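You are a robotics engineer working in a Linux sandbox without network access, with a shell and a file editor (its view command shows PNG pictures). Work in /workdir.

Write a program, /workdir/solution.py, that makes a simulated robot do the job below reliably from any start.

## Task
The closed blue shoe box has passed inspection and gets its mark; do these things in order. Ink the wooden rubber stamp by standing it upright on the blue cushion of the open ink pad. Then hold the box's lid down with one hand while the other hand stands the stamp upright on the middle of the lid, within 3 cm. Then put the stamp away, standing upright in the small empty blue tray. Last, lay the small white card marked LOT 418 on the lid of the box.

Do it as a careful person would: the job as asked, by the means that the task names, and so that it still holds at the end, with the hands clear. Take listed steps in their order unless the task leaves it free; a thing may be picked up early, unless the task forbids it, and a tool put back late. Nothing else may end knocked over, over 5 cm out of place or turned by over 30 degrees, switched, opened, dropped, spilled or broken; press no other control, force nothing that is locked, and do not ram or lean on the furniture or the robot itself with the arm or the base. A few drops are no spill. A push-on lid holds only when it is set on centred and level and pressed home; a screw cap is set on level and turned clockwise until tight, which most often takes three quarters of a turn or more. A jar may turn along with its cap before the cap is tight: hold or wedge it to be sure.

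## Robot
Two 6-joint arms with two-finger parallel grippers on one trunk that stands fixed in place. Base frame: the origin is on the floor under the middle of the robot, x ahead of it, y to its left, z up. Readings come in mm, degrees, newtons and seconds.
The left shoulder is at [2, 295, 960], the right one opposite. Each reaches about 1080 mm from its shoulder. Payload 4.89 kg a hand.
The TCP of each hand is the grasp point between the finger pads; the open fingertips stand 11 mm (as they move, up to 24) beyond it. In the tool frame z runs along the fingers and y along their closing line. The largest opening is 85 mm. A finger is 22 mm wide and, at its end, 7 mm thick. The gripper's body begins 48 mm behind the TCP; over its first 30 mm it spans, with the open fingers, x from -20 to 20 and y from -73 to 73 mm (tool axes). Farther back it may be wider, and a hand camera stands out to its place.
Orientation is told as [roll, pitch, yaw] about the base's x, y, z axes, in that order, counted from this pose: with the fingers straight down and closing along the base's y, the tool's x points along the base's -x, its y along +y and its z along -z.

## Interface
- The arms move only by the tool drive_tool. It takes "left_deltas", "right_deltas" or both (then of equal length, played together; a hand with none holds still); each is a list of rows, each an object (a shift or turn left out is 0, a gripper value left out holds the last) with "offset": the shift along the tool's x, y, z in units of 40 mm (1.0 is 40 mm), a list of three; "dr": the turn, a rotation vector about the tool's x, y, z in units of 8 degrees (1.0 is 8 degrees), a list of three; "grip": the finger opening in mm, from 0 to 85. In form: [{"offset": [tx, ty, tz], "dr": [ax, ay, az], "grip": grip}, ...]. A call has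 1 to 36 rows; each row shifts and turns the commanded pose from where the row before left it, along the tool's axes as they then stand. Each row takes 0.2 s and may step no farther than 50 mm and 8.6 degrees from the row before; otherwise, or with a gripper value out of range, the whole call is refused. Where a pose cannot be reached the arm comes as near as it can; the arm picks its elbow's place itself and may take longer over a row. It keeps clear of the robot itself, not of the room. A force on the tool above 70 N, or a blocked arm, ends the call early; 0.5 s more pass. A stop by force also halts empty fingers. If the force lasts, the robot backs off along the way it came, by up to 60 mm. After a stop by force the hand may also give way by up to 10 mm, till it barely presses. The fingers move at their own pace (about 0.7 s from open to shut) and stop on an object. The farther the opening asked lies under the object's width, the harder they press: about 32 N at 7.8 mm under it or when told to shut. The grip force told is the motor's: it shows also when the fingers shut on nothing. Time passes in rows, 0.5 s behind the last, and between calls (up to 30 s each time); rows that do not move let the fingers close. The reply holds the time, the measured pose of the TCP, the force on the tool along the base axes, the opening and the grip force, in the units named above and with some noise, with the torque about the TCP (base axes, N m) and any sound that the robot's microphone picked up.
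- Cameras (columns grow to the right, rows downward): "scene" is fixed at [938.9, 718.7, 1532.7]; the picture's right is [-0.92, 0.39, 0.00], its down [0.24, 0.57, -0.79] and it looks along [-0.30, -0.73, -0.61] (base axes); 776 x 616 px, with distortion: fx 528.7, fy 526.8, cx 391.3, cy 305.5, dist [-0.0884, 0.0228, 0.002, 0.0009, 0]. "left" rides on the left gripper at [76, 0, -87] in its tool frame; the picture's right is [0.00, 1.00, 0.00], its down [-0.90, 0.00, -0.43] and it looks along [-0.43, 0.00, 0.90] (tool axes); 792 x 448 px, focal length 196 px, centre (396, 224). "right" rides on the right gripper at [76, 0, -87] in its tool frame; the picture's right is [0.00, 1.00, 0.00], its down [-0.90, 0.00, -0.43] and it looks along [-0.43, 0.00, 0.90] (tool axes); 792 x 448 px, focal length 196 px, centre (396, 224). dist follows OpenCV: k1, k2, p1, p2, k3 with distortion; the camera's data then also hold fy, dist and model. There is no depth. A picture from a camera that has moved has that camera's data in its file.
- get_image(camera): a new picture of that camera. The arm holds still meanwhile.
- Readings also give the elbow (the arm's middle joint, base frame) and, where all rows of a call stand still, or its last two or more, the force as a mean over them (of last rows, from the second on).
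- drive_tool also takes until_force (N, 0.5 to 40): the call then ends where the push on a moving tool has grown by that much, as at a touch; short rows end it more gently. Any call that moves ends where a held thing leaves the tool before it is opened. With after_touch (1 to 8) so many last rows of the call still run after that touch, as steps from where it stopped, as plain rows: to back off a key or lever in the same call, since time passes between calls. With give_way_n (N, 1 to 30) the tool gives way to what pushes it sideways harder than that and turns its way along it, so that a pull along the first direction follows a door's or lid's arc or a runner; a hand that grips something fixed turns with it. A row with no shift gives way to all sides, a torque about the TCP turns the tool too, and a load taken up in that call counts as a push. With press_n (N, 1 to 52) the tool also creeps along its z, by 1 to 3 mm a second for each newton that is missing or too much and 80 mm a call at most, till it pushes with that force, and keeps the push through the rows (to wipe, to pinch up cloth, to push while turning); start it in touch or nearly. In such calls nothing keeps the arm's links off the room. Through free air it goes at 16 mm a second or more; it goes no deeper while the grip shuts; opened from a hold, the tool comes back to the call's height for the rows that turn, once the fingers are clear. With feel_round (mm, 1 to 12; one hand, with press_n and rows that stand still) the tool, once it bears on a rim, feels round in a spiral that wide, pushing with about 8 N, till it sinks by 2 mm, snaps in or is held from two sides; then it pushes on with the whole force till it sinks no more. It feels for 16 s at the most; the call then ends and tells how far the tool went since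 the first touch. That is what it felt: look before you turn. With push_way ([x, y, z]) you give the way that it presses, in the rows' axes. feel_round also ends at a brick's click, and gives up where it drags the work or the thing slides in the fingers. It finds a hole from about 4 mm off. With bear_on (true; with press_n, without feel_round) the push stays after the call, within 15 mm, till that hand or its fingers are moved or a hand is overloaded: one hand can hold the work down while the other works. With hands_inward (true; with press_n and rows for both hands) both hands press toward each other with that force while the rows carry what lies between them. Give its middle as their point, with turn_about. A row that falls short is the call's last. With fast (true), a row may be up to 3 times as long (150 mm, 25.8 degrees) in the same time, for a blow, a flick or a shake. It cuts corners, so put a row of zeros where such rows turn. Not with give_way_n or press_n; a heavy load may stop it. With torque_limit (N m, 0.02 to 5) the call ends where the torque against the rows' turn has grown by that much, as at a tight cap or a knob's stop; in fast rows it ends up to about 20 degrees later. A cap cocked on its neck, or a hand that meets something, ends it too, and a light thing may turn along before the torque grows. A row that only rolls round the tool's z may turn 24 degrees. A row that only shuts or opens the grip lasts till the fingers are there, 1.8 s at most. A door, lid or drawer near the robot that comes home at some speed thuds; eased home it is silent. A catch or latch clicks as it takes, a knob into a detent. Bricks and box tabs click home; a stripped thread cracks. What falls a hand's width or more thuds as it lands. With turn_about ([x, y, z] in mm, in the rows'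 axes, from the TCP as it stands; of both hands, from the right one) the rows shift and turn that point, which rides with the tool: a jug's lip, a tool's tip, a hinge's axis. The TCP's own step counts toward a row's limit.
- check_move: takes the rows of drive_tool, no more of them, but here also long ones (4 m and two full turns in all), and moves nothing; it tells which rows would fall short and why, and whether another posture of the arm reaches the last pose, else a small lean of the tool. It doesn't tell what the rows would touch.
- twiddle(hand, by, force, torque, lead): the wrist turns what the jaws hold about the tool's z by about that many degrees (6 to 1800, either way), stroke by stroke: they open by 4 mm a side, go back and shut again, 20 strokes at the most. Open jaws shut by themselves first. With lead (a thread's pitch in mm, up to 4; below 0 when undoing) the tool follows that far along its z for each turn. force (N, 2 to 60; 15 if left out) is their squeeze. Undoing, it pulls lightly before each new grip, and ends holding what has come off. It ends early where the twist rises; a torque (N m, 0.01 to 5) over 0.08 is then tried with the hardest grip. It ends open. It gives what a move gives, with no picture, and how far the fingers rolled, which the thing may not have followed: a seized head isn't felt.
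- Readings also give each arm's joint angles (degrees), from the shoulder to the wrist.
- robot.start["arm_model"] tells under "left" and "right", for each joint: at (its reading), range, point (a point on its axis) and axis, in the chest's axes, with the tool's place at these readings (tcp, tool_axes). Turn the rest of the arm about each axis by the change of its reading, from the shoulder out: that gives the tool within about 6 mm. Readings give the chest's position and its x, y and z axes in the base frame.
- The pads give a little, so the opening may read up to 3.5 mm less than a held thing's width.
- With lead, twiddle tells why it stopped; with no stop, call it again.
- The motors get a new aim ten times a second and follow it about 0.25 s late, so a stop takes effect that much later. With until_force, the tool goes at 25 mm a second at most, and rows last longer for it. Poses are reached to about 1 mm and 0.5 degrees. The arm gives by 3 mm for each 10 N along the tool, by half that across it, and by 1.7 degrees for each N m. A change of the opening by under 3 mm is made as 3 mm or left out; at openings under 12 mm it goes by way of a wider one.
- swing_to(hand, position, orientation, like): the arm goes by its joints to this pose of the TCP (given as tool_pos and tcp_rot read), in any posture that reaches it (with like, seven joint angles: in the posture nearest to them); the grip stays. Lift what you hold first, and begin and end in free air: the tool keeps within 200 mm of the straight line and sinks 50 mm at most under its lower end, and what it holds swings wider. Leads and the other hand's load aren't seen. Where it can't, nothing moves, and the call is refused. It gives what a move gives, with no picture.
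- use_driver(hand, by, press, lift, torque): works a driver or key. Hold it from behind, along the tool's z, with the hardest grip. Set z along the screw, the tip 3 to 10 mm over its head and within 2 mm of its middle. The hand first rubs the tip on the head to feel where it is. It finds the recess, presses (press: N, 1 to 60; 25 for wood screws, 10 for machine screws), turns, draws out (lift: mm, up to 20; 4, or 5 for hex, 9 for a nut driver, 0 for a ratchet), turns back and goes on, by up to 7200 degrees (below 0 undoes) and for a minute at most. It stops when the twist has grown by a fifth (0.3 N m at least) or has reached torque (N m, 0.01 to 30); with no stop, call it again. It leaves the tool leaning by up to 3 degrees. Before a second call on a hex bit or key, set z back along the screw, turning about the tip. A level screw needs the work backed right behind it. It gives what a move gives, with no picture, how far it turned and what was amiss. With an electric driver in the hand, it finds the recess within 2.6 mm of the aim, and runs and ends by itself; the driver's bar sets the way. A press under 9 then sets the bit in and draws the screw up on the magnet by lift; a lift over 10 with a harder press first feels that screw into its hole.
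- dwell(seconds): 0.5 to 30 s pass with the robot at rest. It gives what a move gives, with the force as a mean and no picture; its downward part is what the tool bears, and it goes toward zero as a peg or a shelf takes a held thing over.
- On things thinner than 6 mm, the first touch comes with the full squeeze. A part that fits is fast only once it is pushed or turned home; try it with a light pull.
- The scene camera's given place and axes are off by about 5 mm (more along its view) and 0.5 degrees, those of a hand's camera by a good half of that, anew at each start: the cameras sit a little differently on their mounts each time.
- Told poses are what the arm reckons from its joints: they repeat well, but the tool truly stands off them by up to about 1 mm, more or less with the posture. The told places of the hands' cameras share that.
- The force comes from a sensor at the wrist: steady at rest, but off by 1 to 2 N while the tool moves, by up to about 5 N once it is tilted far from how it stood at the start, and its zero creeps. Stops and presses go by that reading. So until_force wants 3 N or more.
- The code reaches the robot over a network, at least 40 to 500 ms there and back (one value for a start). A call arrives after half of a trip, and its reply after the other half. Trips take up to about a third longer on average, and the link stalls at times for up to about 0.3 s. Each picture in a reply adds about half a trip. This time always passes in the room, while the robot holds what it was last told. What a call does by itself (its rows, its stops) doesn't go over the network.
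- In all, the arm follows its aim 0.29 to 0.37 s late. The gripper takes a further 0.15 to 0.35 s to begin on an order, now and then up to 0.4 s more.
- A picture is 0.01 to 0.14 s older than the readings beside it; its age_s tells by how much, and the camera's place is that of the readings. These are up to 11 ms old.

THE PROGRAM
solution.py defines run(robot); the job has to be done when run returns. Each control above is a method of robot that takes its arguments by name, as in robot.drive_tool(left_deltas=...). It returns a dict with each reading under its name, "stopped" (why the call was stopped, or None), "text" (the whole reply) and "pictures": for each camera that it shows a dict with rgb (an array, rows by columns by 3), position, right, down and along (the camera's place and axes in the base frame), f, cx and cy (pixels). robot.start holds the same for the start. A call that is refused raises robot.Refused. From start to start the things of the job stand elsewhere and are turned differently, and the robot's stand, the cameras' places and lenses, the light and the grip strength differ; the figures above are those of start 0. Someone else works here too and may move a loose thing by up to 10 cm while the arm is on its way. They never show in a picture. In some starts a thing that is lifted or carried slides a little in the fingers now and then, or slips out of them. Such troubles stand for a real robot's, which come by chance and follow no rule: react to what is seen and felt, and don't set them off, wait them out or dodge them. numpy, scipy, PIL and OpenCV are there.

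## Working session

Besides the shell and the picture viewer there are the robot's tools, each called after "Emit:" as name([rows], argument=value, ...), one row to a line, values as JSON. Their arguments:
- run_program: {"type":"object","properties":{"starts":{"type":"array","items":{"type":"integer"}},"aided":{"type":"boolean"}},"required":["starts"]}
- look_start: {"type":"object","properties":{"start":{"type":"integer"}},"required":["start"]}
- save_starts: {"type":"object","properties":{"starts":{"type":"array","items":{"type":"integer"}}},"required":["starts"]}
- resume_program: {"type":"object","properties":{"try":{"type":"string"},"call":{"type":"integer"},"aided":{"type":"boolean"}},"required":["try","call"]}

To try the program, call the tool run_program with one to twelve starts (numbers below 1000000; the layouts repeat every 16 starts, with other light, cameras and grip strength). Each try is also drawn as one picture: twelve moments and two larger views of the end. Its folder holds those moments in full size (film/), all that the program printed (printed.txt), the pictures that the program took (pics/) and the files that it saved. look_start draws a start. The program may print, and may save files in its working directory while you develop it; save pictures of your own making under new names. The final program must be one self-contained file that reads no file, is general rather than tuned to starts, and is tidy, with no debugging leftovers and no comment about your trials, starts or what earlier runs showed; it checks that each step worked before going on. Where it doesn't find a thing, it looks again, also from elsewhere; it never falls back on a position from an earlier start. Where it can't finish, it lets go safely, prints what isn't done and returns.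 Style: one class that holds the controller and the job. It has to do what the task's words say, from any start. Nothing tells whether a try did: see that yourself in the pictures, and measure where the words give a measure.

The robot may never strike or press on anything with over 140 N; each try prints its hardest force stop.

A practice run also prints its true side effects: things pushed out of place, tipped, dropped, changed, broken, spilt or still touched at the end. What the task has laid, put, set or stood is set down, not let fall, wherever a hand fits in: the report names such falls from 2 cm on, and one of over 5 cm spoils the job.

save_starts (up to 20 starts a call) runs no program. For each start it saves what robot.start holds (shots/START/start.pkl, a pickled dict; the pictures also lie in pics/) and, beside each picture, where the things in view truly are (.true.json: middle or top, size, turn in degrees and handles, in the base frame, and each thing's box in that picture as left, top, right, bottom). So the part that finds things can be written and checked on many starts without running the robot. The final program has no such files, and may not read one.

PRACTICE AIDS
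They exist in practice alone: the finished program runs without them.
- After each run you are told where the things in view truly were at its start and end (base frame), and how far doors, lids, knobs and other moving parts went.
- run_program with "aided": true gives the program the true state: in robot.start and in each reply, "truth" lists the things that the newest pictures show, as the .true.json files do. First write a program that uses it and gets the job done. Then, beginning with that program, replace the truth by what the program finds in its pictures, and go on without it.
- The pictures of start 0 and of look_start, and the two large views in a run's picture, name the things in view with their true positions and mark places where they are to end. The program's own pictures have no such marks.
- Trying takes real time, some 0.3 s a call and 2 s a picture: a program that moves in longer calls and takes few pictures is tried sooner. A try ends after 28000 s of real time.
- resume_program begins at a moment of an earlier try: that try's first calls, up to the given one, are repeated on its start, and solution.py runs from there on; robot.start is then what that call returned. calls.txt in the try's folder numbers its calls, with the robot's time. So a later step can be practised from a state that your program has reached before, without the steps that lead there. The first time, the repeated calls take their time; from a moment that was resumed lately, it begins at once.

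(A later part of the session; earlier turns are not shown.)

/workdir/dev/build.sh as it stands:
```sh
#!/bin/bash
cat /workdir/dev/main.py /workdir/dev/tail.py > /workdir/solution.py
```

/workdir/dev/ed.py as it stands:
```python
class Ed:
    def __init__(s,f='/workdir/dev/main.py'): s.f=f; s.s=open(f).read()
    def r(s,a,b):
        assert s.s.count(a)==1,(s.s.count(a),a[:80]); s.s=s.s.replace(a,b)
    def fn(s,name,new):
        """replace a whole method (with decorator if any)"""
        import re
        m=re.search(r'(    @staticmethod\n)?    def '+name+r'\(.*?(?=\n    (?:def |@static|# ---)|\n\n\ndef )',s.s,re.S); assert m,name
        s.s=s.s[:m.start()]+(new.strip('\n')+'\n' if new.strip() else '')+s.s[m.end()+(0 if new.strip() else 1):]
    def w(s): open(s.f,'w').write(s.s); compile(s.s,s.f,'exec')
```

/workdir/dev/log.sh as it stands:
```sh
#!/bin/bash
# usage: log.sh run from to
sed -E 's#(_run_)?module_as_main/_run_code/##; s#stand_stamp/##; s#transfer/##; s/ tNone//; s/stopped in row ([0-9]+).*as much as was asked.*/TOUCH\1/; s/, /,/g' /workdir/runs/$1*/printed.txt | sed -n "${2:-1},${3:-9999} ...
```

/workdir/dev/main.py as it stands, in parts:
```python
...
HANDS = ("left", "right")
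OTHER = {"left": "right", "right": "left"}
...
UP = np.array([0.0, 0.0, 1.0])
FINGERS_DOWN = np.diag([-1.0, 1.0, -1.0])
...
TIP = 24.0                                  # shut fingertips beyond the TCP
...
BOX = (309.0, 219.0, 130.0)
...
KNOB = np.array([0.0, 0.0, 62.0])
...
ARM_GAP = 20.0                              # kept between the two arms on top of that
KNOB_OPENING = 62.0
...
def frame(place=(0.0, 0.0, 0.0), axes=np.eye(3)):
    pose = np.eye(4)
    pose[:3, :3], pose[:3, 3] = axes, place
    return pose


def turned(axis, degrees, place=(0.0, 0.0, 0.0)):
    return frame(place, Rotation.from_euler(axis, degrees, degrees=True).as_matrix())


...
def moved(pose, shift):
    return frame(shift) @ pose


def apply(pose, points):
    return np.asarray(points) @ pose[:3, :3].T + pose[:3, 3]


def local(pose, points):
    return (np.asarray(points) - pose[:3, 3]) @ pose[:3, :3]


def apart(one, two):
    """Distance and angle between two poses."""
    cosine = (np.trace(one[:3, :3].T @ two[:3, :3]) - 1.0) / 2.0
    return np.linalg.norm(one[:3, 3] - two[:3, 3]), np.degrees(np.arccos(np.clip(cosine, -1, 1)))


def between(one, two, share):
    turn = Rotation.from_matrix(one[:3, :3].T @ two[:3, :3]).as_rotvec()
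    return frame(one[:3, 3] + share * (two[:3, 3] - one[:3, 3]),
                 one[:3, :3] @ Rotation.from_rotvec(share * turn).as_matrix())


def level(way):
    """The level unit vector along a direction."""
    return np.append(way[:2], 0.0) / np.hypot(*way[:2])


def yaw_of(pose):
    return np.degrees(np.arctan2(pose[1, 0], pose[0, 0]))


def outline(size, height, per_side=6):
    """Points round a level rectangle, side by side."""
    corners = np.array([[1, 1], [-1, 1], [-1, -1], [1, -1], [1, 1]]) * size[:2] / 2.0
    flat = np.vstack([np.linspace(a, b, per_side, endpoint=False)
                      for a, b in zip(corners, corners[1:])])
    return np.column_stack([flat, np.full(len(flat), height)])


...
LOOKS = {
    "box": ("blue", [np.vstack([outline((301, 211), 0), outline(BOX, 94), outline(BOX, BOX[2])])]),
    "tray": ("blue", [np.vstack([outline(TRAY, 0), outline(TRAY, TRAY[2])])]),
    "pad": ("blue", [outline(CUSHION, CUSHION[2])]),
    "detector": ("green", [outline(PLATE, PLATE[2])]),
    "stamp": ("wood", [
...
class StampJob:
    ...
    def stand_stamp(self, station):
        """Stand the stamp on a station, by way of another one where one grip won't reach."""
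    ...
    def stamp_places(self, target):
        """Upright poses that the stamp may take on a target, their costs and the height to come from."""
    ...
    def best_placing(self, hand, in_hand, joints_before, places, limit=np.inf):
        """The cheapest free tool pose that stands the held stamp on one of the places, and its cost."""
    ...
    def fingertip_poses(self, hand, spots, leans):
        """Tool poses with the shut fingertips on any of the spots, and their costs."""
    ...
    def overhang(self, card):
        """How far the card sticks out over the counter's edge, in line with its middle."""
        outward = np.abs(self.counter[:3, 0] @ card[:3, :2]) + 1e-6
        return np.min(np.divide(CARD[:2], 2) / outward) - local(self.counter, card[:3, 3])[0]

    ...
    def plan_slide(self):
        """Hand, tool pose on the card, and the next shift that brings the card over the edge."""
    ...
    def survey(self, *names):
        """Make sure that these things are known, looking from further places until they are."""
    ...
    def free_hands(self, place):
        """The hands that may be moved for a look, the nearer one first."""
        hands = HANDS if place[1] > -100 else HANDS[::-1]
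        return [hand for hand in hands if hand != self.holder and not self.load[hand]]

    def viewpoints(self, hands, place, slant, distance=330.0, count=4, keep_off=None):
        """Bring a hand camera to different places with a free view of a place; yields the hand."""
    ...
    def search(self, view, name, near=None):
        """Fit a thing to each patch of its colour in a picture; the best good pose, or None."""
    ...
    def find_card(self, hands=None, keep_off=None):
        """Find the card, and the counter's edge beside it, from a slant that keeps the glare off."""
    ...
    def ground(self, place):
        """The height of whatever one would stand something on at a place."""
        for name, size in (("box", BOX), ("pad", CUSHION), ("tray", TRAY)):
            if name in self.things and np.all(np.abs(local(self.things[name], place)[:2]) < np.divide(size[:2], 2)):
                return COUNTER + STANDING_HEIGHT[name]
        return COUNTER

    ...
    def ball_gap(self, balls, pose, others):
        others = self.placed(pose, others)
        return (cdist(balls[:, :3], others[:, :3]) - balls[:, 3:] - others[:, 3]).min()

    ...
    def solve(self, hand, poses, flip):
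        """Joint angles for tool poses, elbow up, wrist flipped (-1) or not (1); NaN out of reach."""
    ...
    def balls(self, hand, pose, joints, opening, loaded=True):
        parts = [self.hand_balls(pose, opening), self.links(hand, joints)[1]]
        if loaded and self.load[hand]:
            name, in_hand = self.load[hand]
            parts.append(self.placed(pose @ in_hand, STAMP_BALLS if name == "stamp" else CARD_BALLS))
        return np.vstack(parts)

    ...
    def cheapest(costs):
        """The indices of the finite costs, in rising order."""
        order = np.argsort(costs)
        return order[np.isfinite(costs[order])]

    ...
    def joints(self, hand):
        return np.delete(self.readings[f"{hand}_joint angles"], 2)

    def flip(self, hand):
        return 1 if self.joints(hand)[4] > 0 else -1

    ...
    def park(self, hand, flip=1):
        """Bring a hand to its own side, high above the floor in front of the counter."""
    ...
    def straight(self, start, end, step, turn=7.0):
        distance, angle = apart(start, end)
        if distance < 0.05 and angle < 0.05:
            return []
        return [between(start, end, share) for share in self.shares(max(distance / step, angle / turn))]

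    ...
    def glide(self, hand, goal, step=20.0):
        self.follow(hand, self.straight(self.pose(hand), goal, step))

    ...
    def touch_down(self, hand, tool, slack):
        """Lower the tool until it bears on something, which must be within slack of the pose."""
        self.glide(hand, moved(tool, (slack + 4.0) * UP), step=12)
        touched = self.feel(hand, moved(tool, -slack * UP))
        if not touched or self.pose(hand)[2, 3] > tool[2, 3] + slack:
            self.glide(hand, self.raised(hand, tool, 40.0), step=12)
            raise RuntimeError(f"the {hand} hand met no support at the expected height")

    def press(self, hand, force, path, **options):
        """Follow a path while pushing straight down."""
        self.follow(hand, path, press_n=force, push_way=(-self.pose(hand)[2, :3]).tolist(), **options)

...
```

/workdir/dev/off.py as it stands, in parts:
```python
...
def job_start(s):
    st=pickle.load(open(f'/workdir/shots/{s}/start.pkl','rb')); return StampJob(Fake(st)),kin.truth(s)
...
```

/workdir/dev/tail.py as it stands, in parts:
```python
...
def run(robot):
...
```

View /workdir/runs/005_start0/film.png

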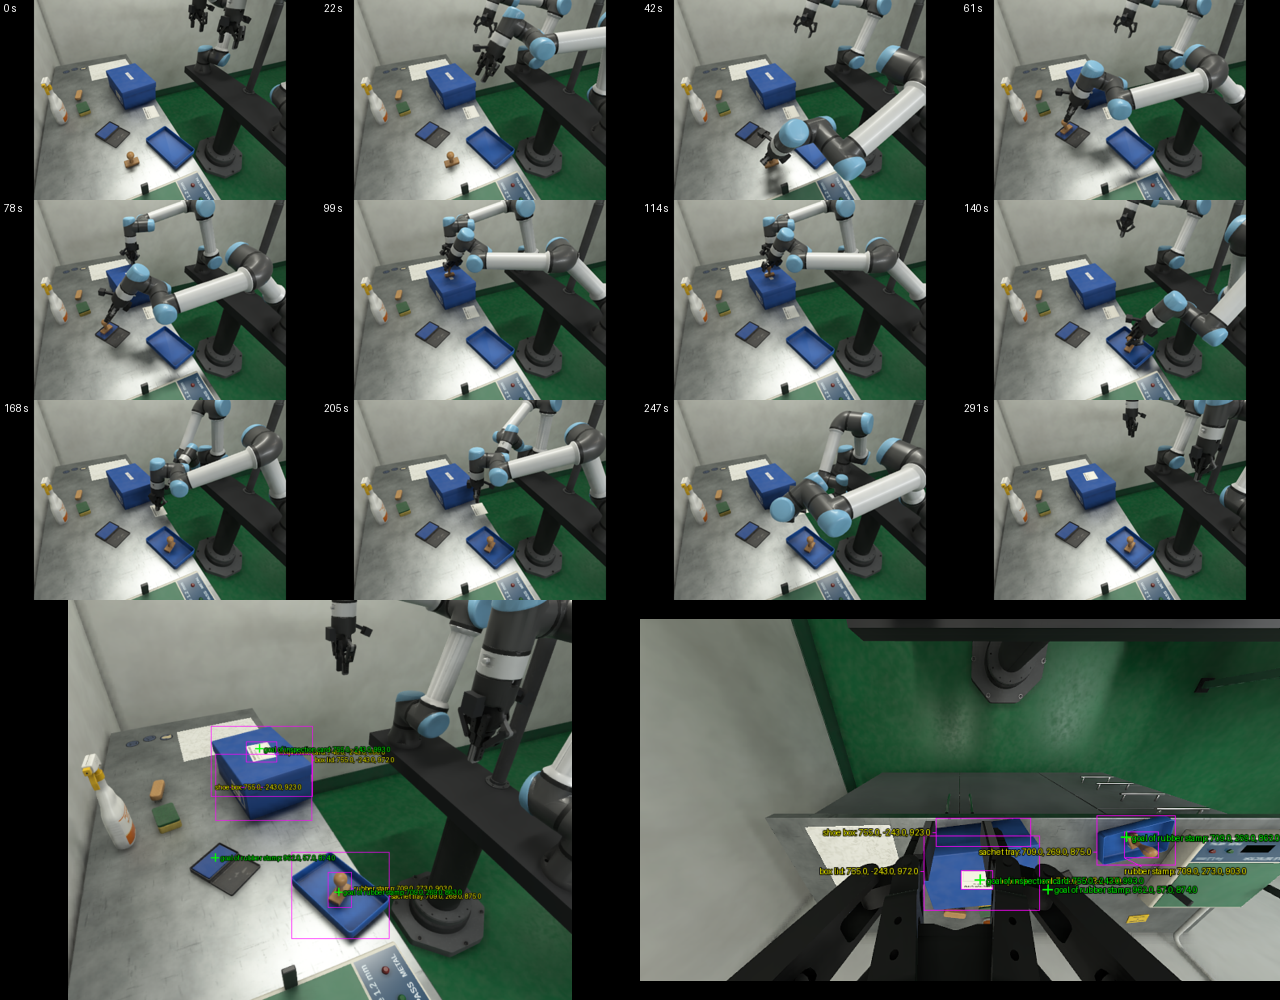

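```bash
cd /workdir; dev/log.sh 005 1 400 150 | grep -v "glide\|set_fingers" | sed -E 's/ q\[[^]]*\]//; s/ tilt0 up1.0//' | head -150
```

```text
#1 survey left 
#2 t8.7 survey/viewpoints  l 35r p[678.2,100.1,1157.7] F[-0.3,1.2,-0.8] o85.1 
#3 survey/look left 
     look 0.8s box d(-1,7,1deg); tray d(0,3,0deg); pad d(0,2,0deg); detector [887. 622. 860.] 0; stamp d(1,3,2deg) true[894.0,282.0,899.0]
#4 t15.3 survey/viewpoints  r 22r p[789.3,-44.5,1157.1] F[-0.1,0.5,1.9] o85.1 
#5 survey/look right 
     look 0.1s box d(-4,-6,1deg); tray d(-3,1,1deg); pad d(-0,-3,1deg); stamp d(-1,2,7deg) true[894.0,282.0,899.0]
     plan_transfer 0.3s ('left','pad',[-60.0,150.0,180.0])
#6 t19.9 park/travel  r 14r p[500.1,-301.3,1210.0] F[-0.5,0.0,0.6] o85.1 
#8 t29.8 pick_stamp/travel  l 36r p[816.4,216.3,1040.0] F[0.2,0.5,-0.5] o62.4 
#9 t35.3 pick_stamp/travel  l 23r p[875.1,313.9,982.8] F[0.9,0.3,0.5] o62.4 
#10 pick_stamp/confirm/look left 
     look 0.1s tray d(1,2,0deg); pad d(2,2,0deg); stamp d(2,1,0deg) true[894.0,282.0,899.0]
#13 pick_stamp/confirm/look left 
     look 0.1s tray d(2,1,0deg); pad d(2,1,-0deg); stamp d(2,1,-0deg) true[894.0,282.0,899.0]
#16 t47.6 carry_stamp/travel  l 13r p[901.4,90.9,989.5] F[0.3,0.9,-1.1] o30.8 
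#17 carry_stamp/unmoved/look left 
     look 0.1s box d(-3,-6,-0deg); pad d(2,1,0deg)
#18 t50.3 carry_stamp/travel  l 6r p[963.0,58.8,959.6] F[-0.3,1.1,-0.4] o30.8 
#20 t54.3 carry_stamp/touch_down/feel  l 13r p[964.3,58.6,936.5] F[0.4,0.9,-0.6] o30.8 TOUCH10
#21 carry_stamp/unmoved/look left 
     look 0.1s pad d(2,1,0deg)
#22 t56.9 carry_stamp/press  l 5r p[964.3,58.6,936.5] F[-0.4,1.2,5.2] o30.8 
#25 carry_stamp/look left 
     look 0.1s box d(-2,2,-0deg); pad d(2,1,0deg); stamp d(1,1,-0deg) true[965.0,59.0,913.0]
done: inking the stamp
     plan_transfer 0.1s ('left','box',[-30.0,145.0,180.0])
#26 t63.4 pick_stamp/travel  l 2r p[931.2,80.5,993.6] F[0.0,1.0,-0.7] o62.4 
#27 pick_stamp/confirm/look left 
     look 0.1s box d(-3,1,0deg); pad d(2,1,0deg); stamp d(1,1,-1deg) true[965.0,59.0,913.0]
#29 t69.6 pick_stamp/hold_lid/travel  r 10r p[692.6,-373.7,1063.6] F[-0.1,-0.4,0.5] o0.0 
#30 pick_stamp/hold_lid/confirm/look right 
     look 0.1s box d(-3,2,-0deg)
#32 t74.5 pick_stamp/hold_lid/touch_down/feel  r 8r p[692.6,-374.1,1013.6] F[-0.6,-0.2,1.9] o0.0 TOUCH7
#33 t76.6 pick_stamp/hold_lid/press  r 6r p[692.6,-374.1,1013.5] F[-1.3,-0.3,7.1] o0.0 
#34 t78.0 pick_stamp/hold_lid/lid_is_held  
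#35 pick_stamp/confirm/look left 
     look 0.1s box d(-3,2,-0deg); pad d(2,1,0deg); stamp d(1,1,-0deg) true[965.0,59.0,913.0]
#38 pick_stamp/confirm/look left 
     look 0.1s pad d(2,1,0deg); stamp d(1,1,-1deg) true[965.0,59.0,913.0]
#41 t93.8 carry_stamp/travel  l 31r p[751.4,-240.5,1077.9] F[0.9,0.5,0.0] o30.8 
#42 carry_stamp/unmoved/look left 
     look 0.1s box d(-1,4,0deg); pad d(2,-1,0deg)
#43 t95.5 carry_stamp/travel  l 1r p[754.0,-239.2,1075.9] F[0.0,0.7,0.3] o30.8 
#45 t99.5 carry_stamp/touch_down/feel  l 13r p[753.6,-238.9,1051.5] F[0.3,0.1,0.6] o30.8 TOUCH9
#46 carry_stamp/unmoved/look left 
     look 0.1s box d(-0,4,1deg); pad d(2,-0,0deg)
#47 t102.0 carry_stamp/press  l 5r p[753.7,-239.0,1051.5] F[1.9,-0.2,6.0] o30.8 
#50 carry_stamp/look left 
     look 0.1s box d(-1,4,1deg); pad d(4,1,1deg); stamp d(2,1,-1deg) true[753.0,-238.0,1028.0]
#51 t108.6 carry_stamp/lid_is_held  
done: stamping the lid
     plan_transfer 0.3s ('left','tray',[-60.0,145.0,180.0])
#52 t110.0 pick_stamp/travel  l 1r p[735.0,-202.5,1109.1] F[0.6,0.3,-0.3] o62.4 
#53 pick_stamp/confirm/look left 
     look 0.1s box d(-1,4,1deg); pad d(3,0,1deg); stamp d(2,1,-2deg) true[753.0,-238.0,1028.0]
#56 pick_stamp/confirm/look left 
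     look 0.1s box d(-2,5,1deg); pad d(2,-1,-0deg); stamp d(2,1,-0deg) true[753.0,-238.0,1028.0]
#60 t124.6 release_lid/park/travel  r 14r p[500.5,-299.2,1210.2] F[-0.5,-0.9,0.4] o0.0 
#61 t132.8 carry_stamp/travel  l 36r p[713.0,270.9,1022.0] F[0.0,0.7,-0.5] o30.8 
#62 t134.4 carry_stamp/travel  l 4r p[711.4,270.4,968.8] F[0.1,0.7,-0.6] o30.8 
#63 carry_stamp/unmoved/look left 
     look 0.1s tray d(0,4,0deg); pad d(1,2,-0deg)
#64 t136.2 carry_stamp/travel  l 1r p[709.1,272.6,970.1] F[-0.1,0.7,-0.9] o30.8 
#66 t140.4 carry_stamp/touch_down/feel  l 13r p[708.7,273.1,927.7] F[-0.1,0.9,1.0] o30.8 TOUCH9
#67 carry_stamp/unmoved/look left 
     look 0.1s tray d(1,3,0deg)
#70 carry_stamp/look left 
     look 0.1s box d(4,15,-2deg); tray d(1,3,0deg); pad d(1,2,-0deg); stamp d(1,2,-1deg) true[709.0,273.0,903.0]
done: putting the stamp away
#71 find_card/seen_by left 
     find_card 0.5s card d(2,2,-0deg) true[702.0,-4.0,860.0] edge 632.5 0.0 over -34.3
     plan_slide 0.2s ('left',array([-58.,  0.,  0.]))
#73 t154.9 slide_card/travel  l 25r p[710.2,-2.3,934.3] F[0.4,0.2,0.2] o0.0 
#74 slide_card/find_card/seen_by right 
#75 t159.1 slide_card/find_card/viewpoints  r 11r p[525.8,-105.3,974.5] F[-0.5,-1.9,2.9] o0.0 
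#76 slide_card/find_card/seen_by right 
     find_card 0.8s card d(-3,1,0deg) true[702.0,-4.0,860.0] edge 624.3 0.0 over -37.5
#78 t164.1 slide_card/touch_down/feel  l 7r p[710.9,-3.0,884.1] F[0.4,0.1,0.7] o0.0 TOUCH7
#79 slide_card/find_card/seen_by right 
     find_card 0.2s card d(-3,1,0deg) true[702.0,-4.0,860.0] edge 624.2 0.0 over -37.5
#80 t168.2 slide_card/press  l 13r p[658.4,-1.8,884.0] F[2.5,-0.1,5.8] o0.0 
#82 find_card/seen_by left 
     find_card 0.2s card d(2,-1,1deg) true[653.0,-4.0,860.0] edge 630.6 0.0 over 12.8
     plan_slide 0.1s ('left',array([-11.,  0.,  0.]))
#83 t174.3 slide_card/park/travel  r 11r p[499.4,-300.1,1209.7] F[-0.7,0.4,1.3] o0.0 
#84 t175.5 slide_card/travel  l 1r p[662.1,-5.2,935.7] F[0.1,0.0,-0.1] o0.0 
#85 slide_card/find_card/seen_by right 
#86 t183.6 slide_card/find_card/viewpoints  r 31r p[526.7,-79.6,1041.4] F[-0.6,-0.7,1.8] o0.0 
#87 slide_card/find_card/seen_by right 
     find_card 0.8s card d(5,3,0deg) true[653.0,-4.0,860.0] edge 630.7 0.0 over 9.9
#89 t188.5 slide_card/touch_down/feel  l 7r p[661.5,-5.4,884.4] F[0.3,-0.1,0.5] o0.0 TOUCH7
#90 slide_card/find_card/seen_by right 
     find_card 0.2s card d(-2,4,-7deg) true[653.0,-3.0,860.0] edge 630.7 0.0 over 17.6
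#91 t191.5 slide_card/press  l 7r p[654.7,-11.9,884.4] F[1.4,1.0,5.4] o0.0 
#93 find_card/seen_by left 
     find_card 0.2s card d(2,-1,0deg) true[647.0,-10.0,860.0] edge 630.4 0.0 over 18.8
     plan_slide 0.1s ('left',array([-5., 0., 0.]))
#94 t197.5 slide_card/park/travel  r 11r p[439.1,-300.4,1210.1] F[-0.4,0.7,0.7] o0.0 
#95 t201.0 slide_card/travel  l 13r p[656.5,-11.5,934.4] F[0.3,-0.2,-0.3] o0.0 
#96 slide_card/find_card/seen_by right 
#97 t204.8 slide_card/find_card/viewpoints  r 11r p[525.5,-78.7,1042.2] F[-0.8,-1.2,2.9] o0.0 
#98 slide_card/find_card/seen_by right 
     find_card 0.4s card d(4,3,-0deg) true[647.0,-10.0,860.0] edge 630.8 0.0 over 16.7
#100 t209.7 slide_card/touch_down/feel  l 7r p[655.9,-11.4,884.2] F[-0.2,0.1,0.1] o0.0 TOUCH7
#101 slide_card/find_card/seen_by right 
     find_card 0.2s card d(4,2,1deg) true[647.0,-10.0,860.0] edge 630.7 0.0 over 17.1
#102 t212.7 slide_card/press  l 7r p[649.0,-14.9,884.0] F[2.0,0.2,4.4] o0.0 
#104 find_card/seen_by left 
     find_card 0.2s card d(-1,-1,-1deg) true[640.0,-13.0,860.0] edge 628.3 0.0 over 26.0
#105 t219.7 pinch_card/park/travel  l 17r p[439.3,299.7,1210.5] F[0.1,0.2,-0.5] o0.0 
#106 t222.8 pinch_card/travel/park/travel  r 11r p[439.5,-300.8,1210.1] F[-0.6,0.1,0.4] o0.0 
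#107 t227.4 pinch_card/travel/park  r 0r p[540.1,-279.8,1179.8] F[-0.7,-1.7,1.6] o0.0 
#109 t233.3 pinch_card/travel  r 15r p[531.8,-14.5,861.6] F[-1.5,-2.9,2.8] o30.0 
#110 pinch_card/find_card/seen_by left 
#111 t238.0 pinch_card/find_card/viewpoints  l 16r p[731.1,140.7,1008.6] F[1.1,-0.7,1.7] o0.0 
#112 pinch_card/find_card/seen_by left 
     find_card 0.4s card d(2,-2,-0deg) true[640.0,-13.0,860.0] edge 632.7 0.0 over 28.1
#114 t244.4 pinch_card/feel  r 18r p[605.9,-14.8,861.8] F[-1.8,-2.9,3.3] o30.0 TOUCH17
#120 t257.5 pinch_card/check_held_card/viewpoints  l 19r p[565.6,-15.0,1151.5] F[-0.3,1.0,-1.0] o0.0 
#121 pinch_card/check_held_card left 
#122 t261.6 put_card_down/park/travel  l 13r p[438.6,299.5,1209.2] F[0.1,-0.1,0.1] o0.0 
#123 t267.0 put_card_down/travel  r 22r p[724.5,-228.4,1045.5] F[-0.9,-1.5,2.7] o0.3 
#124 put_card_down/unmoved/look right 
     look 0.1s box d(-6,-0,-0deg)
#125 t269.1 put_card_down/travel  r 3r p[715.2,-243.8,1045.6] F[-1.0,-1.1,1.9] o0.3 
#126 put_card_down/unmoved/look right 
     look 0.1s box d(-5,-0,0deg)
#127 t272.0 put_card_down/feel  r 7r p[715.6,-243.7,1026.8] F[-1.0,-1.9,1.7] o0.3 
#129 t277.2 put_card_down  r 14r p[722.9,-244.2,1027.6] F[-0.7,-0.7,1.6] o36.1 
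#132 find_card/seen_by left 
#133 find_card/seen_by right 
     find_card 0.3s card d(-2,-2,0deg) true[749.0,-243.0,990.0] edge 627.1 0.0 over -83.2
done: laying the card on the lid
#134 t285.7 clear_away/park/travel  r 6r p[539.8,-280.2,1180.4] F[-0.6,-1.9,2.4] o36.1 
#135 t290.3 clear_away/park  r 0r p[439.9,-299.6,1209.7] F[0.1,-0.1,0.6] o36.1 
```

```bash
cd /workdir/dev; cat > /tmp/e.py <<'E'
from ed import Ed
e=Ed()
e.r('self.overhang(card) < 19','self.overhang(card) < 18')
e.fn('slide_card','''
    def slide_card(self):
        """Draw the card over the counter's edge with one hand while the other one watches."""
        hand, tool, shift = self.plan_slide()
        card, watcher = self.things["card"], OTHER[hand]
        goal = local(self.counter, card[:3, 3] + shift)
        keep_off = self.sweep(hand, [tool, moved(tool, shift), moved(tool, 50 * UP)], 0.0)
        self.make_way(watcher, keep_off)
        self.travel(hand, moved(tool, 50 * UP), 0.0)
        self.find_card([watcher], keep_off)
        if apart(card, self.things["card"])[0] > 12:
            return
        card = self.things["card"]
        shift = (apply(self.counter, goal) - card[:3, 3]) * (1, 1, 0)
        self.touch_down(hand, tool, 6.0)
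        self.find_card([watcher], keep_off)
        if apart(card, self.things["card"])[0] < 12:
            start = self.pose(hand)
            end = moved(start, shift + FINGER_LAG * level(shift))
            self.press(hand, 5.0, [start] * 3 + self.straight(start, end, 9.0) + [end])
            self.things["card"] = moved(card, shift)
        self.glide(hand, moved(self.pose(hand), 50 * UP), step=15)
''')
e.r('KNOB_OPENING = 62.0\n','KNOB_OPENING = 62.0\nFINGER_LAG = 3.0                            # by which a dragging fingertip trails its aim\n')
e.r('''        keep_off = np.vstack([self.balls(hand, pose, self.solve(hand, pose, -1), 30.0) for pose in way])
        self.park(watcher)
''','''        keep_off = self.sweep(hand, way, 30.0, -1)
        self.park(watcher)
''')
e.r('''        joints = self.solve(stamper, np.array(stamping), 1)
        keep_off = np.vstack([self.balls(stamper, pose, q, KNOB_OPENING)
                              for pose, q in zip(stamping, joints) if np.isfinite(q).all()])
''','''        keep_off = self.sweep(stamper, stamping, KNOB_OPENING)
''')
e.r('''    def current_balls(self, hand):''','''    def sweep(self, hand, poses, opening, flip=1):
        """The balls of an arm at all those tool poses that it reaches."""
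        return np.vstack([self.balls(hand, pose, joints, opening) for pose, joints
                          in zip(poses, self.solve(hand, np.array(poses), flip)) if np.isfinite(joints).all()])

    def current_balls(self, hand):''')
e.r('''    def travel(self, hand, goal''','''    def make_way(self, hand, keep_off):
        """Park a hand unless it is well clear of where the other arm is about to work."""
        if self.ball_gap(self.current_balls(hand), frame(), keep_off) < ARM_GAP + 25:
            self.park(hand)

    def travel(self, hand, goal''')
e.w()
t=Ed('/workdir/dev/tail.py')
t.r('class _Spy:','''import builtins as _bi
def _log(*a):
    with open('log.txt','a') as f: _bi.print(*a,file=f)
def print(*a):
    _log('>>>',*a); _bi.print(*[str(x)[:170] for x in a])
class _Spy:''')
t.r('''print(f"#{s.n}''','''_log(f"#{s.n}''')
t.r("[:150]}","[:400]}")
t.r("print('    ',name","_log('    ',name")
t.r('''    job.run()''','''    carry=job.station_of_stamp; notes=[]
    let=job.look
    def look(hand):
        r=let(hand); tr=spy.truth
        if _tb.extract_stack()[-2].name=='carry_stamp' and 'rubber stamp' in tr:
            s=tr['rubber stamp']; c=np.array(s['centre'])
            near=min(((np.hypot(*(c-tr[n].get('top',tr[n].get('centre')))[:2]),n) for n in('ink pad','box lid','sachet tray') if n in tr))
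            notes.append(f"{near[1]} {near[0]:.0f}mm tilt{s['tilt']}")
        for h in HANDS:
            if job.load[h] and job.load[h][0]=='stamp' and 'rubber stamp' in spy.fresh:
                s=tr['rubber stamp']; T=job.pose(h)@job.load[h][1]
                _log('      held: off',(np.array(s['centre'])-apply(T,(0,0,39))).round().tolist(),'tilt',s['tilt'],'yaw',round((s['yaw']-yaw_of(T)+90)%180-90))
        return r
    job.look=look
    job.run()
    if notes: print('truth:',notes)''')
t.r("            if name=='get_image':\n","            if name=='get_image':\n                s.fresh=[t['name'] for t in rep.get('truth',[]) or []]\n")
t.w()
E
./py /tmp/e.py; cat > log.sh <<'E'
#!/bin/bash
# usage: log.sh run from to width   (from/to are call numbers)
awk -v a=${2:-0} -v b=${3:-99999} '/^#/{n=substr($1,2)+0} n>=a&&n<=b' /workdir/runs/$1*/log.txt | sed -E 's# [a-z_]*module_as_main/_run_code/# #; s#stand_stamp/##; s#transfer/##; s/ tNone//; s/stopped in row ([0-9]+).*as much as was asked.*/TOUCH\1/; s/, /,/g; s/ tilt0 up1.0//; s/\.0([],])/\1/g' | cut -c1-${4:-200}
E
./build.sh
```

```text
(no output)
```

Emit:
run_program(starts=[1,2,3,4,5,6], aided=true)

```text
start 1: the program ran to its end; ended at 245 s after 125 calls; force stops 0; side effects: none; picture: runs/006_start1/film.png
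truly, at the start (base frame, mm): rubber stamp middle [814.0, 200.0, 899.0], turned 0.0 degrees; ink pad top [945.0, 52.0, 874.0], turned -41.0 degrees; box lid middle [777.0, -208.0, 972.0], turned 172.0 degrees; sachet tray top [953.0, 357.0, 863.0], turned 135.0 degrees; inspection card middle [676.0, 143.0, 860.0], turned -20.0 degrees
truly, at the end (base frame, mm): rubber stamp middle [957.0, 357.0, 903.0], turned -29.0 degrees; ink pad top [945.0, 52.0, 874.0], turned -41.0 degrees; box lid middle [777.0, -208.0, 972.0], turned 172.0 degrees; sachet tray top [953.0, 357.0, 863.0], turned 135.0 degrees; inspection card middle [773.0, -217.0, 990.0], turned -23.0 degrees
truly, parts that move: spray bottle trigger turns from 0 (shut) to 20 (open) degrees: -0 at the start, -0 to -0 on the way, -0 at the end; left bench cupboard door turns from 0 (shut) to 108 (open) degrees: 0 at the start, 0 to 0 on the way, 0 at the end
done: inking the stamp
stamping the lid: the box is not where it was seen
done: stamping the lid
done: putting the stamp away
laying the card on the lid: the card is not seen
done: laying the card on the lid
truth: ['ink pad 4mm tilt0', 'box lid 1mm tilt0', 'sachet tray 4mm tilt0']

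start 2: the program ran to its end; ended at 75 s after 42 calls; force stops 0; side effects: none; picture: runs/006_start2/film.png
truly, at the start (base frame, mm): rubber stamp middle [746.0, 203.0, 899.0], turned 0.0 degrees; ink pad top [893.0, 99.0, 874.0], turned -134.0 degrees; box lid middle [755.0, -217.0, 972.0], turned 0.0 degrees; sachet tray top [842.0, 332.0, 863.0], turned -68.0 degrees; inspection card middle [613.0, 167.0, 860.0], turned -98.0 degrees; shoe box middle [755.0, -217.0, 923.0], turned 0.0 degrees
truly, at the end (base frame, mm): rubber stamp middle [893.0, 103.0, 913.0], turned 48.0 degrees; ink pad top [893.0, 99.0, 874.0], turned -134.0 degrees; box lid middle [755.0, -217.0, 972.0], turned 0.0 degrees; sachet tray top [842.0, 332.0, 863.0], turned -68.0 degrees; inspection card middle [613.0, 167.0, 860.0], turned -98.0 degrees; shoe box middle [755.0, -217.0, 923.0], turned 0.0 degrees
truly, parts that move: spray bottle trigger turns from 0 (shut) to 20 (open) degrees: -0 at the start, -0 to -0 on the way, -0 at the end
done: inking the stamp
stamping the lid: no place for the hand on the lid
stamping the lid: no place for the hand on the lid
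stamping the lid: no place for the hand on the lid
stamping the lid: no place for the hand on the lid
stamping the lid: no place for the hand on the lid
stamping the lid: no place for the hand on the lid
stamping the lid: no place for the hand on the lid
stamping the lid: no place for the hand on the lid
not done: stamping the lid, putting the stamp away, laying the card on the lid
truth: ['ink pad 4mm tilt0']

start 3: the program ran to its end; ended at 65 s after 41 calls; force stops 0; side effects: none; picture: runs/006_start3/film.png
truly, at the start (base frame, mm): rubber stamp middle [732.0, 31.0, 899.0], turned 0.0 degrees; ink pad top [936.0, 3.0, 874.0], turned -62.0 degrees; box lid middle [884.0, -306.0, 972.0], turned -93.0 degrees; sachet tray top [801.0, 263.0, 863.0], turned 57.0 degrees; inspection card middle [804.0, 17.0, 860.0], turned 91.0 degrees
truly, at the end (base frame, mm): rubber stamp middle [938.0, 1.0, 913.0], turned -63.0 degrees; ink pad top [936.0, 3.0, 874.0], turned -62.0 degrees; box lid middle [884.0, -306.0, 972.0], turned -93.0 degrees; sachet tray top [801.0, 263.0, 863.0], turned 57.0 degrees; inspection card middle [804.0, 17.0, 860.0], turned 91.0 degrees
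truly, parts that move: spray bottle trigger turns from 0 (shut) to 20 (open) degrees: -0 at the start, -0 to -0 on the way, -0 at the end
done: inking the stamp
stamping the lid: no place for the hand on the lid
stamping the lid: no place for the hand on the lid
stamping the lid: no place for the hand on the lid
stamping the lid: no place for the hand on the lid
stamping the lid: no place for the hand on the lid
stamping the lid: no place for the hand on the lid
stamping the lid: no place for the hand on the lid
stamping the lid: no place for the hand on the lid
not done: stamping the lid, putting the stamp away, laying the card on the lid
truth: ['ink pad 3mm tilt0']

start 4: the program ran to its end; ended at 78 s after 43 calls; force stops 0; side effects: none; picture: runs/006_start4/film.png
truly, at the start (base frame, mm): rubber stamp middle [711.0, 104.0, 899.0], turned 0.0 degrees; ink pad top [818.0, 1.0, 874.0], turned -114.0 degrees; box lid middle [749.0, -276.0, 972.0], turned -168.0 degrees; sachet tray top [979.0, 254.0, 863.0], turned 19.0 degrees; inspection card middle [684.0, -39.0, 860.0], turned 115.0 degrees
truly, at the end (base frame, mm): rubber stamp middle [815.0, -2.0, 913.0], turned -114.0 degrees; ink pad top [818.0, 1.0, 874.0], turned -114.0 degrees; box lid middle [749.0, -276.0, 972.0], turned -168.0 degrees; sachet tray top [979.0, 254.0, 863.0], turned 19.0 degrees; inspection card middle [684.0, -39.0, 860.0], turned 115.0 degrees; shoe box middle [749.0, -276.0, 923.0], turned -168.0 degrees
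truly, parts that move: spray bottle trigger turns from 0 (shut) to 20 (open) degrees: -0 at the start, -0 to -0 on the way, -0 at the end
done: inking the stamp
stamping the lid: no place for the hand on the lid
stamping the lid: no place for the hand on the lid
stamping the lid: no place for the hand on the lid
stamping the lid: no place for the hand on the lid
stamping the lid: no place for the hand on the lid
stamping the lid: no place for the hand on the lid
stamping the lid: no place for the hand on the lid
stamping the lid: no place for the hand on the lid
not done: stamping the lid, putting the stamp away, laying the card on the lid
truth: ['ink pad 4mm tilt0']

start 5: the program ran to its end; ended at 339 s after 154 calls; force stops 0; side effects: none; picture: runs/006_start5/film.png
truly, at the start (base frame, mm): rubber stamp middle [808.0, 171.0, 899.0], turned 0.0 degrees; ink pad top [927.0, 135.0, 874.0], turned -177.0 degrees; box lid middle [750.0, -327.0, 972.0], turned 102.0 degrees; sachet tray top [1036.0, 319.0, 863.0], turned 45.0 degrees; inspection card middle [748.0, -23.0, 860.0], turned 56.0 degrees; shoe box middle [750.0, -327.0, 923.0], turned 102.0 degrees
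truly, at the end (base frame, mm): rubber stamp middle [1046.0, 326.0, 903.0], turned 2.0 degrees; ink pad top [927.0, 135.0, 874.0], turned -177.0 degrees; box lid middle [750.0, -327.0, 972.0], turned 102.0 degrees; sachet tray top [1036.0, 319.0, 863.0], turned 45.0 degrees; inspection card middle [754.0, -333.0, 990.0], turned 62.0 degrees; shoe box middle [750.0, -327.0, 923.0], turned 102.0 degrees
truly, parts that move: spray bottle trigger turns from 0 (shut) to 20 (open) degrees: -0 at the start, -0 to -0 on the way, -0 at the end; top packing bench drawer slides from 0 (shut) to 495 (open) mm: 0 at the start, 0 to 0 on the way, 0 at the end; second packing bench drawer slides from 0 (shut) to 495 (open) mm: 0 at the start, 0 to 0 on the way, 0 at the end; left bench cupboard door turns from 0 (shut) to 108 (open) degrees: 0 at the start, 0 to 0 on the way, 0 at the end; detector switch turns from 0 (shut) to 90 (open) degrees: 0 at the start, 0 to 0 on the way, 0 at the end
done: inking the stamp
done: stamping the lid
done: putting the stamp away
laying the card on the lid: the card is not seen
laying the card on the lid: the card is not seen
laying the card on the lid: the card has moved
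done: laying the card on the lid
truth: ['ink pad 4mm tilt0', 'box lid 8mm tilt0', 'sachet tray 12mm tilt0']

start 6: the program ran to its end; ended at 61 s after 41 calls; force stops 0; side effects: none; picture: runs/006_start6/film.png
truly, at the start (base frame, mm): rubber stamp middle [784.0, 163.0, 899.0], turned 0.0 degrees; ink pad top [899.0, 16.0, 874.0], turned -10.0 degrees; box lid middle [722.0, -229.0, 972.0], turned 27.0 degrees; sachet tray top [1013.0, 398.0, 863.0], turned 91.0 degrees; inspection card middle [730.0, 59.0, 860.0], turned -163.0 degrees
truly, at the end (base frame, mm): rubber stamp middle [897.0, 17.0, 913.0], turned -10.0 degrees; ink pad top [899.0, 16.0, 874.0], turned -10.0 degrees; box lid middle [722.0, -229.0, 972.0], turned 27.0 degrees; sachet tray top [1013.0, 398.0, 863.0], turned 91.0 degrees; inspection card middle [730.0, 59.0, 860.0], turned -163.0 degrees; shoe box middle [722.0, -229.0, 923.0], turned 27.0 degrees
truly, parts that move: spray bottle trigger turns from 0 (shut) to 20 (open) degrees: -0 at the start, -0 to -0 on the way, -0 at the end
done: inking the stamp
stamping the lid: no place for the hand on the lid
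stamping the lid: no place for the hand on the lid
stamping the lid: no place for the hand on the lid
stamping the lid: no place for the hand on the lid
stamping the lid: no place for the hand on the lid
stamping the lid: no place for the hand on the lid
stamping the lid: no place for the hand on the lid
stamping the lid: no place for the hand on the lid
not done: stamping the lid, putting the stamp away, laying the card on the lid
truth: ['ink pad 2mm tilt0']
```

```bash
cd /workdir/dev; cat > sim.py <<'E'
"""Kinematic stand-in: perception = truth + noise; tests planning only."""
from off import *
import main, io, contextlib
class Refused(Exception): pass
class Robot:
    Refused=Refused
    def __init__(s,st): s.start=st; s.job=None; s.calls=0; s.rows=0; s.mingap=(1e9,''); s.press={}
    def set(s,h,T,flip,op=None):
        j=s.job; q=j.solve(h,T,flip)
        if not np.isfinite(q).all(): raise AssertionError(f'UNREACHABLE {h} {T[:3,3].round()}')
        r={h+'_tool_pos':T[:3,3].tolist(),h+'_tcp_rot':Rotation.from_matrix(T[:3,:3]@FINGERS_DOWN).as_euler('xyz',degrees=True).tolist(),h+'_joint angles':np.insert(q,2,0).tolist()}
        j.readings.update(r)
    def drive_tool(s,left_deltas=None,right_deltas=None,until_force=None,press_n=None,bear_on=False,**k):
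        j=s.job; h='left' if left_deltas else 'right'; rows=left_deltas or right_deltas; s.calls+=1; s.rows+=len(rows); stop=None
        assert len(rows)<=36
        j.readings[h+'_wrist_force']=[0,0,8.*bear_on]
        for r in rows:
            o=np.array(r.get('offset',(0,0,0)))*40.; d=np.array(r.get('dr',(0,0,0)))*8.
            assert np.linalg.norm(o)<=50 and np.linalg.norm(d)<=8.6,('ROW',o,d)
            T0=j.pose(h); T=T0@frame(o,Rotation.from_rotvec(d,degrees=True).as_matrix())
            s.set(h,T,j.flip(h))
            if 'grip' in r: j.fingers(h,r['grip'])
            if press_n and not bear_on and not j.held[h] and j.touching_card(T0): j.true['card']=moved(j.true['card'],(T[:3,3]-T0[:3,3])*(1,1,0))
            if j.held[h]: j.true[j.held[h][0]]=T@j.held[h][1]
            if until_force and j.contact(h): stop='as much as was asked'; break
            g=j.ball_gap(j.current_balls('left'),frame(),j.current_balls('right'))
            if g<s.mingap[0]: s.mingap=(round(g),'arms')
        return {'stopped':stop}
    def dwell(s,seconds): return {'stopped':None}
    def swing_to(s,hand,position,orientation,like):
        s.calls+=1; s.set(hand,frame(position,Rotation.from_euler('xyz',orientation,degrees=True).as_matrix()@FINGERS_DOWN),1 if like[5]>0 else -1); return {'stopped':None}
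EDGE={}
def world(s):
    j,t=job_start(s)
    if s not in EDGE: j.survey(); EDGE[s]=j.counter
    P=lambda n,k,dy=0: turned('z',t[n]['yaw']+dy,(*t[n][k][:2],860.))
    tr=t['sachet tray']
    W={'box':P('box lid','centre'),'tray':P('sachet tray','top'),'pad':P('ink pad','top'),'stamp':P('rubber stamp','centre'),'card':P('inspection card','centre')}
    W['detector']=frame((EDGE[s][0,3]+257,DET[s],860.))
    return j.robot.start,W,EDGE[s]
DET=json.load(open('/workdir/dev/det.json'))
class Sim(StampJob):
    def __init__(s,st,W,edge,rng,noise=2.):
        r=Robot(st); super().__init__(r); r.job=s; s.true=dict(W); s.counter=edge; s.rng=rng; s.noise=noise; s.held=dict.fromkeys(HANDS); s.events=[]; s.hook=None
    def seen(s,n): 
        T=s.true[n]; p=T[:3,3]; return frame(p+np.append(s.rng.normal(0,s.noise,2),0))@turned('z',s.rng.normal(0,.7))@frame(-p)@T
    def look(s,hand):
        if s.hook: s.hook(s)
        names=[n for n in LOOKS if not any(l and l[0]==n for l in s.load.values())]
        for n in names: s.things[n]=s.seen(n)
        return names
    def snap(s,c): return None
    def find_card(s,hands=None,keep_off=None):
        p=s.true['card'][:3,3]
        if p[2]<900 and not (hands and np.linalg.norm(s.pose(hands[0])[:3,3]-p)<330):
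            if next(s.viewpoints(hands or s.free_hands(p),p,(35,55),keep_off=keep_off),None) is None: raise RuntimeError('no view of the card')
        s.things['card']=s.seen('card')
    def match_card(s,view,plane,reach,**k): return s.true['card']
    def true_ground(s,p):
        keep=s.things; s.things=s.true; g=s.ground(p); s.things=keep; return g
    def fingers(s,h,g):
        T=s.pose(h); op=g
        if g>5 and s.held[h]:
            n=s.held[h][0]; s.held[h]=None; X=s.true[n]; z=s.true_ground(X[:3,3]); s.true[n]=turned('z',yaw_of(X),(*X[:2,3],z)); s.events.append(f'{h[0]}:{n[0]}@{z-860:.0f}')
        elif g==0:
            if np.linalg.norm(apply(s.true['stamp'],KNOB)-T[:3,3])<25: s.held[h]='stamp',np.linalg.inv(T)@s.true['stamp']; op=30.6
            elif s.flip(h)<0 and np.linalg.norm(s.true['card'][:3,3]-T[:3,3])<90: s.held[h]='card',np.linalg.inv(T)@s.true['card']; op=.3
        s.readings[h+'_opening']=op
    def touching_card(s,T): return np.linalg.norm(apply(T,TIP*UP)-s.true['card'][:3,3])<35
    def contact(s,h):
        T=s.pose(h)
        if s.held[h] and s.held[h][0]=='stamp': p=s.true['stamp'][:3,3]; return p[2]<=s.true_ground(p)+1
        if s.flip(h)<0: return not s.held[h] and local(s.counter,apply(T,TIP*UP))[0]>0
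        p=apply(T,[(-11,0,TIP),(11,0,TIP)]); p=p[p[:,2].argmin()]; return p[2]<=s.true_ground(p)+1
def go(s,W=None,seed=0,hook=None,verbose=False):
    st,W0,edge=world(s); j=Sim(st,W or W0,edge,np.random.default_rng(seed)); j.hook=hook; buf=io.StringIO(); t0=time.time()
    with contextlib.redirect_stdout(buf):
        try: j.run()
        except AssertionError as e: print('ASSERT',e)
    L=buf.getvalue().strip().split('\n'); bad=[l for l in L if not l.startswith('done')]
    ok=sum(l.startswith('done') for l in L)==4 and not any('ASSERT' in l for l in L)
    u=[]; [u.append(b) for b in bad if b not in u]
    return ok,f"{'OK  ' if ok else 'FAIL'} {s} {j.robot.calls}c {j.robot.rows}r gap{j.robot.mingap[0]} {time.time()-t0:.0f}s {' '.join(j.events)} {len(bad)} "+' | '.join(b[:90] for b in u[:3]),j
if __name__=='__main__':
    from multiprocessing import Pool
    def f(s): return go(s)[1]
    with Pool(2) as p:
        for r in p.imap(f,[int(a) for a in sys.argv[1:]] or range(16)): print(r,flush=True)
E
cat > /tmp/a.py <<'E'
from off import *
import main
main.GOOD_MATCH=0.6
D=[]
for s in range(16):
    j,t=job_start(s); j.survey(); v=j.snap('scene'); T=j.search(v,'detector')
    b=t.get('spray bottle',{}).get('centre'); print(s,j.counter[0,3].round(),None if T is None else (T[:2,3].round(),round(yaw_of(T))),b); D.append(b[1]+762 if b else None)
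print(D); json.dump(D,open('det.json','w'))
E
./py /tmp/a.py; grep -h -o "detector \[[^;]*" ../runs/006*/log.txt
```

```text
0 628.0 None None
1 624.0 None None
2 576.0 None None
3 629.0 None None
4 578.0 None None
5 625.0 None None
6 581.0 (array([833., 670.]), 0) None
7 580.0 (array([843., 562.]), -1) None
8 578.0 None None
9 573.0 None None
10 627.0 None None
11 578.0 None None
12 577.0 None None
13 632.0 None None
14 628.0 (array([891., 616.]), -1) None
15 633.0 None None
[None, None, None, None, None, None, None, None, None, None, None, None, None, None, None, None]
detector [889. 672. 860.] -180
detector [837. 668. 860.] -0
detector [890. 618. 860.] -180
detector [834. 609. 860.] -180
detector [893. 639. 860.] -0
detector [831. 668. 860.] -0
```

```bash
cd /workdir/dev; echo '[622,672,668,618,609,639,668,562,600,670,680,600,640,640,616,660]' > det.json; time ./py sim.py
```

```text
OK   0 80c 713r gap32 2s l:s@14 l:s@130 l:s@3 r:c@130 0 
OK   1 79c 684r gap34 2s l:s@14 l:s@130 l:s@3 r:c@130 0 
OK   2 90c 772r gap31 5s l:s@14 l:s@130 l:s@3 r:c@130 4 stamping the lid: no place for the hand on the lid
FAIL 3 25c 172r gap68 4s r:s@14 9 stamping the lid: no place for the hand on the lid | not done: stamping the lid, putting the stamp away, laying the card on the lid
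FAIL 4 27c 229r gap52 6s l:s@14 9 stamping the lid: no place for the hand on the lid | not done: stamping the lid, putting the stamp away, laying the card on the lid
OK   5 81c 790r gap13 2s l:s@14 l:s@130 l:s@3 r:c@130 0 
FAIL 6 25c 171r gap52 4s l:s@14 9 stamping the lid: no place for the hand on the lid | not done: stamping the lid, putting the stamp away, laying the card on the lid
FAIL 7 26c 179r gap218 6s l:s@14 9 stamping the lid: no place for the hand on the lid | not done: stamping the lid, putting the stamp away, laying the card on the lid
FAIL 8 28c 251r gap52 5s l:s@14 9 stamping the lid: no place for the hand on the lid | not done: stamping the lid, putting the stamp away, laying the card on the lid
FAIL 9 27c 228r gap46 5s l:s@14 9 stamping the lid: no place for the hand on the lid | not done: stamping the lid, putting the stamp away, laying the card on the lid
OK   10 80c 804r gap34 3s l:s@14 l:s@130 l:s@3 r:c@130 0 
OK   11 104c 897r gap28 7s l:s@14 r:s@130 r:s@14 l:s@3 r:c@130 4 stamping the lid: no place for the hand on the lid
FAIL 12 27c 231r gap52 6s l:s@14 9 stamping the lid: no place for the hand on the lid | not done: stamping the lid, putting the stamp away, laying the card on the lid
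OK   13 80c 713r gap50 2s l:s@14 l:s@130 l:s@3 r:c@130 0 
OK   14 80c 715r gap35 2s l:s@14 l:s@130 l:s@3 r:c@130 0 
OK   15 79c 675r gap35 2s l:s@14 l:s@130 l:s@3 r:c@130 0 
real	0m34.044s
user	1m6.456s
sys	0m0.203s
```

```bash
cd /workdir/dev; cat > /tmp/a.py <<'E'
from sim import *
def hold(self,hand,grip):
    stamper=OTHER[hand]; in_hand=np.linalg.inv(grip)@self.things['stamp']
    placing=self.best_placing(stamper,in_hand,self.joints(stamper),self.stamp_places('box'))
    stamping=[between(moved(grip,160*UP),moved(placing[1],25*UP),x) for x in (0,.5,.75,1)]+[placing[1],grip]
    keep=self.sweep(stamper,stamping,62); keep2=self.sweep(stamper,stamping[3:],62)
    spots=apply(self.things['box'],outline(np.subtract(BOX,64),BOX[2],4)); tools,costs=self.fingertip_poses(hand,spots,range(0,65,10))
    R=[]
    for k,i in enumerate(self.cheapest(costs)[::3]):
        b=self.balls(hand,tools[i],self.solve(hand,tools[i],1),0.); R.append((self.ball_gap(b,frame(),keep),self.ball_gap(b,frame(),keep2),3*k,costs[i],i))
    R=np.array(R); E=lambda T:Rotation.from_matrix(T[:3,:3]).as_euler('ZYZ',degrees=True).round().tolist()
    out=f'{stamper} place {E(placing[1])} n={len(R)*3} best600 {R[:200,0].max():.0f}/{R[:200,1].max():.0f} best {R[:,0].max():.0f}/{R[:,1].max():.0f}'
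    g=R[R[:,0]>40]
    if len(g): i=int(g[0,4]); out+=f' first>40: rank {g[0,2]} cost {g[0,3]:.0f} {E(tools[i])} at {(tools[i][:2,3]-self.things["box"][:2,3]).round()}'
    raise AssertionError(out)
Sim.hold_lid=hold
import warnings; warnings.simplefilter('ignore')
for s in range(16):
    st,W,edge=world(s); j=Sim(st,W,edge,np.random.default_rng(0))
    try: j.stand_stamp('pad'); j.stand_stamp('box')
    except AssertionError as e: print(s,e)
E
./py /tmp/a.py
```

```text
0 left place [-56.0, 145.0, 180.0] n=3945 best600 55/55 best 122/122 first>40: rank 180.0 cost 13 [0.0, 180.0, 0.0] at [  57. -115.]
1 left place [-17.0, 145.0, 180.0] n=3489 best600 39/39 best 93/93 first>40: rank 699.0 cost 28 [45.0, 170.0, 0.0] at [116. -88.]
2 left place [-52.0, 150.0, 180.0] n=3705 best600 26/26 best 105/105 first>40: rank 723.0 cost 27 [45.0, 160.0, 180.0] at [125. -75.]
3 right place [25.0, 145.0, 180.0] n=189 best600 -27/-27 best -27/-27
4 right place [48.0, 170.0, 180.0] n=861 best600 47/47 best 47/47 first>40: rank 381.0 cost 68 [-60.0, 120.0, 0.0] at [-144.   62.]
5 left place [-61.0, 125.0, 180.0] n=4101 best600 72/72 best 117/117 first>40: rank 27.0 cost 5 [-165.0, 180.0, 0.0] at [ -49. -137.]
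6 left place [-19.0, 150.0, 180.0] n=4038 best600 19/19 best 88/88 first>40: rank 1620.0 cost 39 [75.0, 150.0, 180.0] at [144. -14.]
7 right place [23.0, 155.0, 180.0] n=471 best600 -10/-6 best -10/-6
8 right place [24.0, 160.0, 180.0] n=828 best600 21/21 best 21/21
9 right place [36.0, 160.0, 180.0] n=1182 best600 2/2 best 5/10
10 left place [-56.0, 125.0, 180.0] n=2538 best600 72/72 best 118/118 first>40: rank 144.0 cost 18 [60.0, 170.0, 180.0] at [ -19. -115.]
11 right place [31.0, 160.0, 180.0] n=1458 best600 40/40 best 65/65 first>40: rank 669.0 cost 61 [-45.0, 130.0, -0.0] at [-145.   57.]
12 right place [16.0, 165.0, 180.0] n=372 best600 1/1 best 1/1
13 left place [-55.0, 140.0, 180.0] n=3486 best600 62/62 best 111/111 first>40: rank 39.0 cost 7 [-120.0, 180.0, 0.0] at [  13. -144.]
14 left place [-52.0, 145.0, 180.0] n=3795 best600 52/52 best 103/103 first>40: rank 15.0 cost 4 [-135.0, 180.0, 0.0] at [ -25. -143.]
15 left place [-14.0, 145.0, 180.0] n=3579 best600 53/53 best 106/106 first>40: rank 105.0 cost 11 [-135.0, 180.0, 0.0] at [  83. -119.]
```

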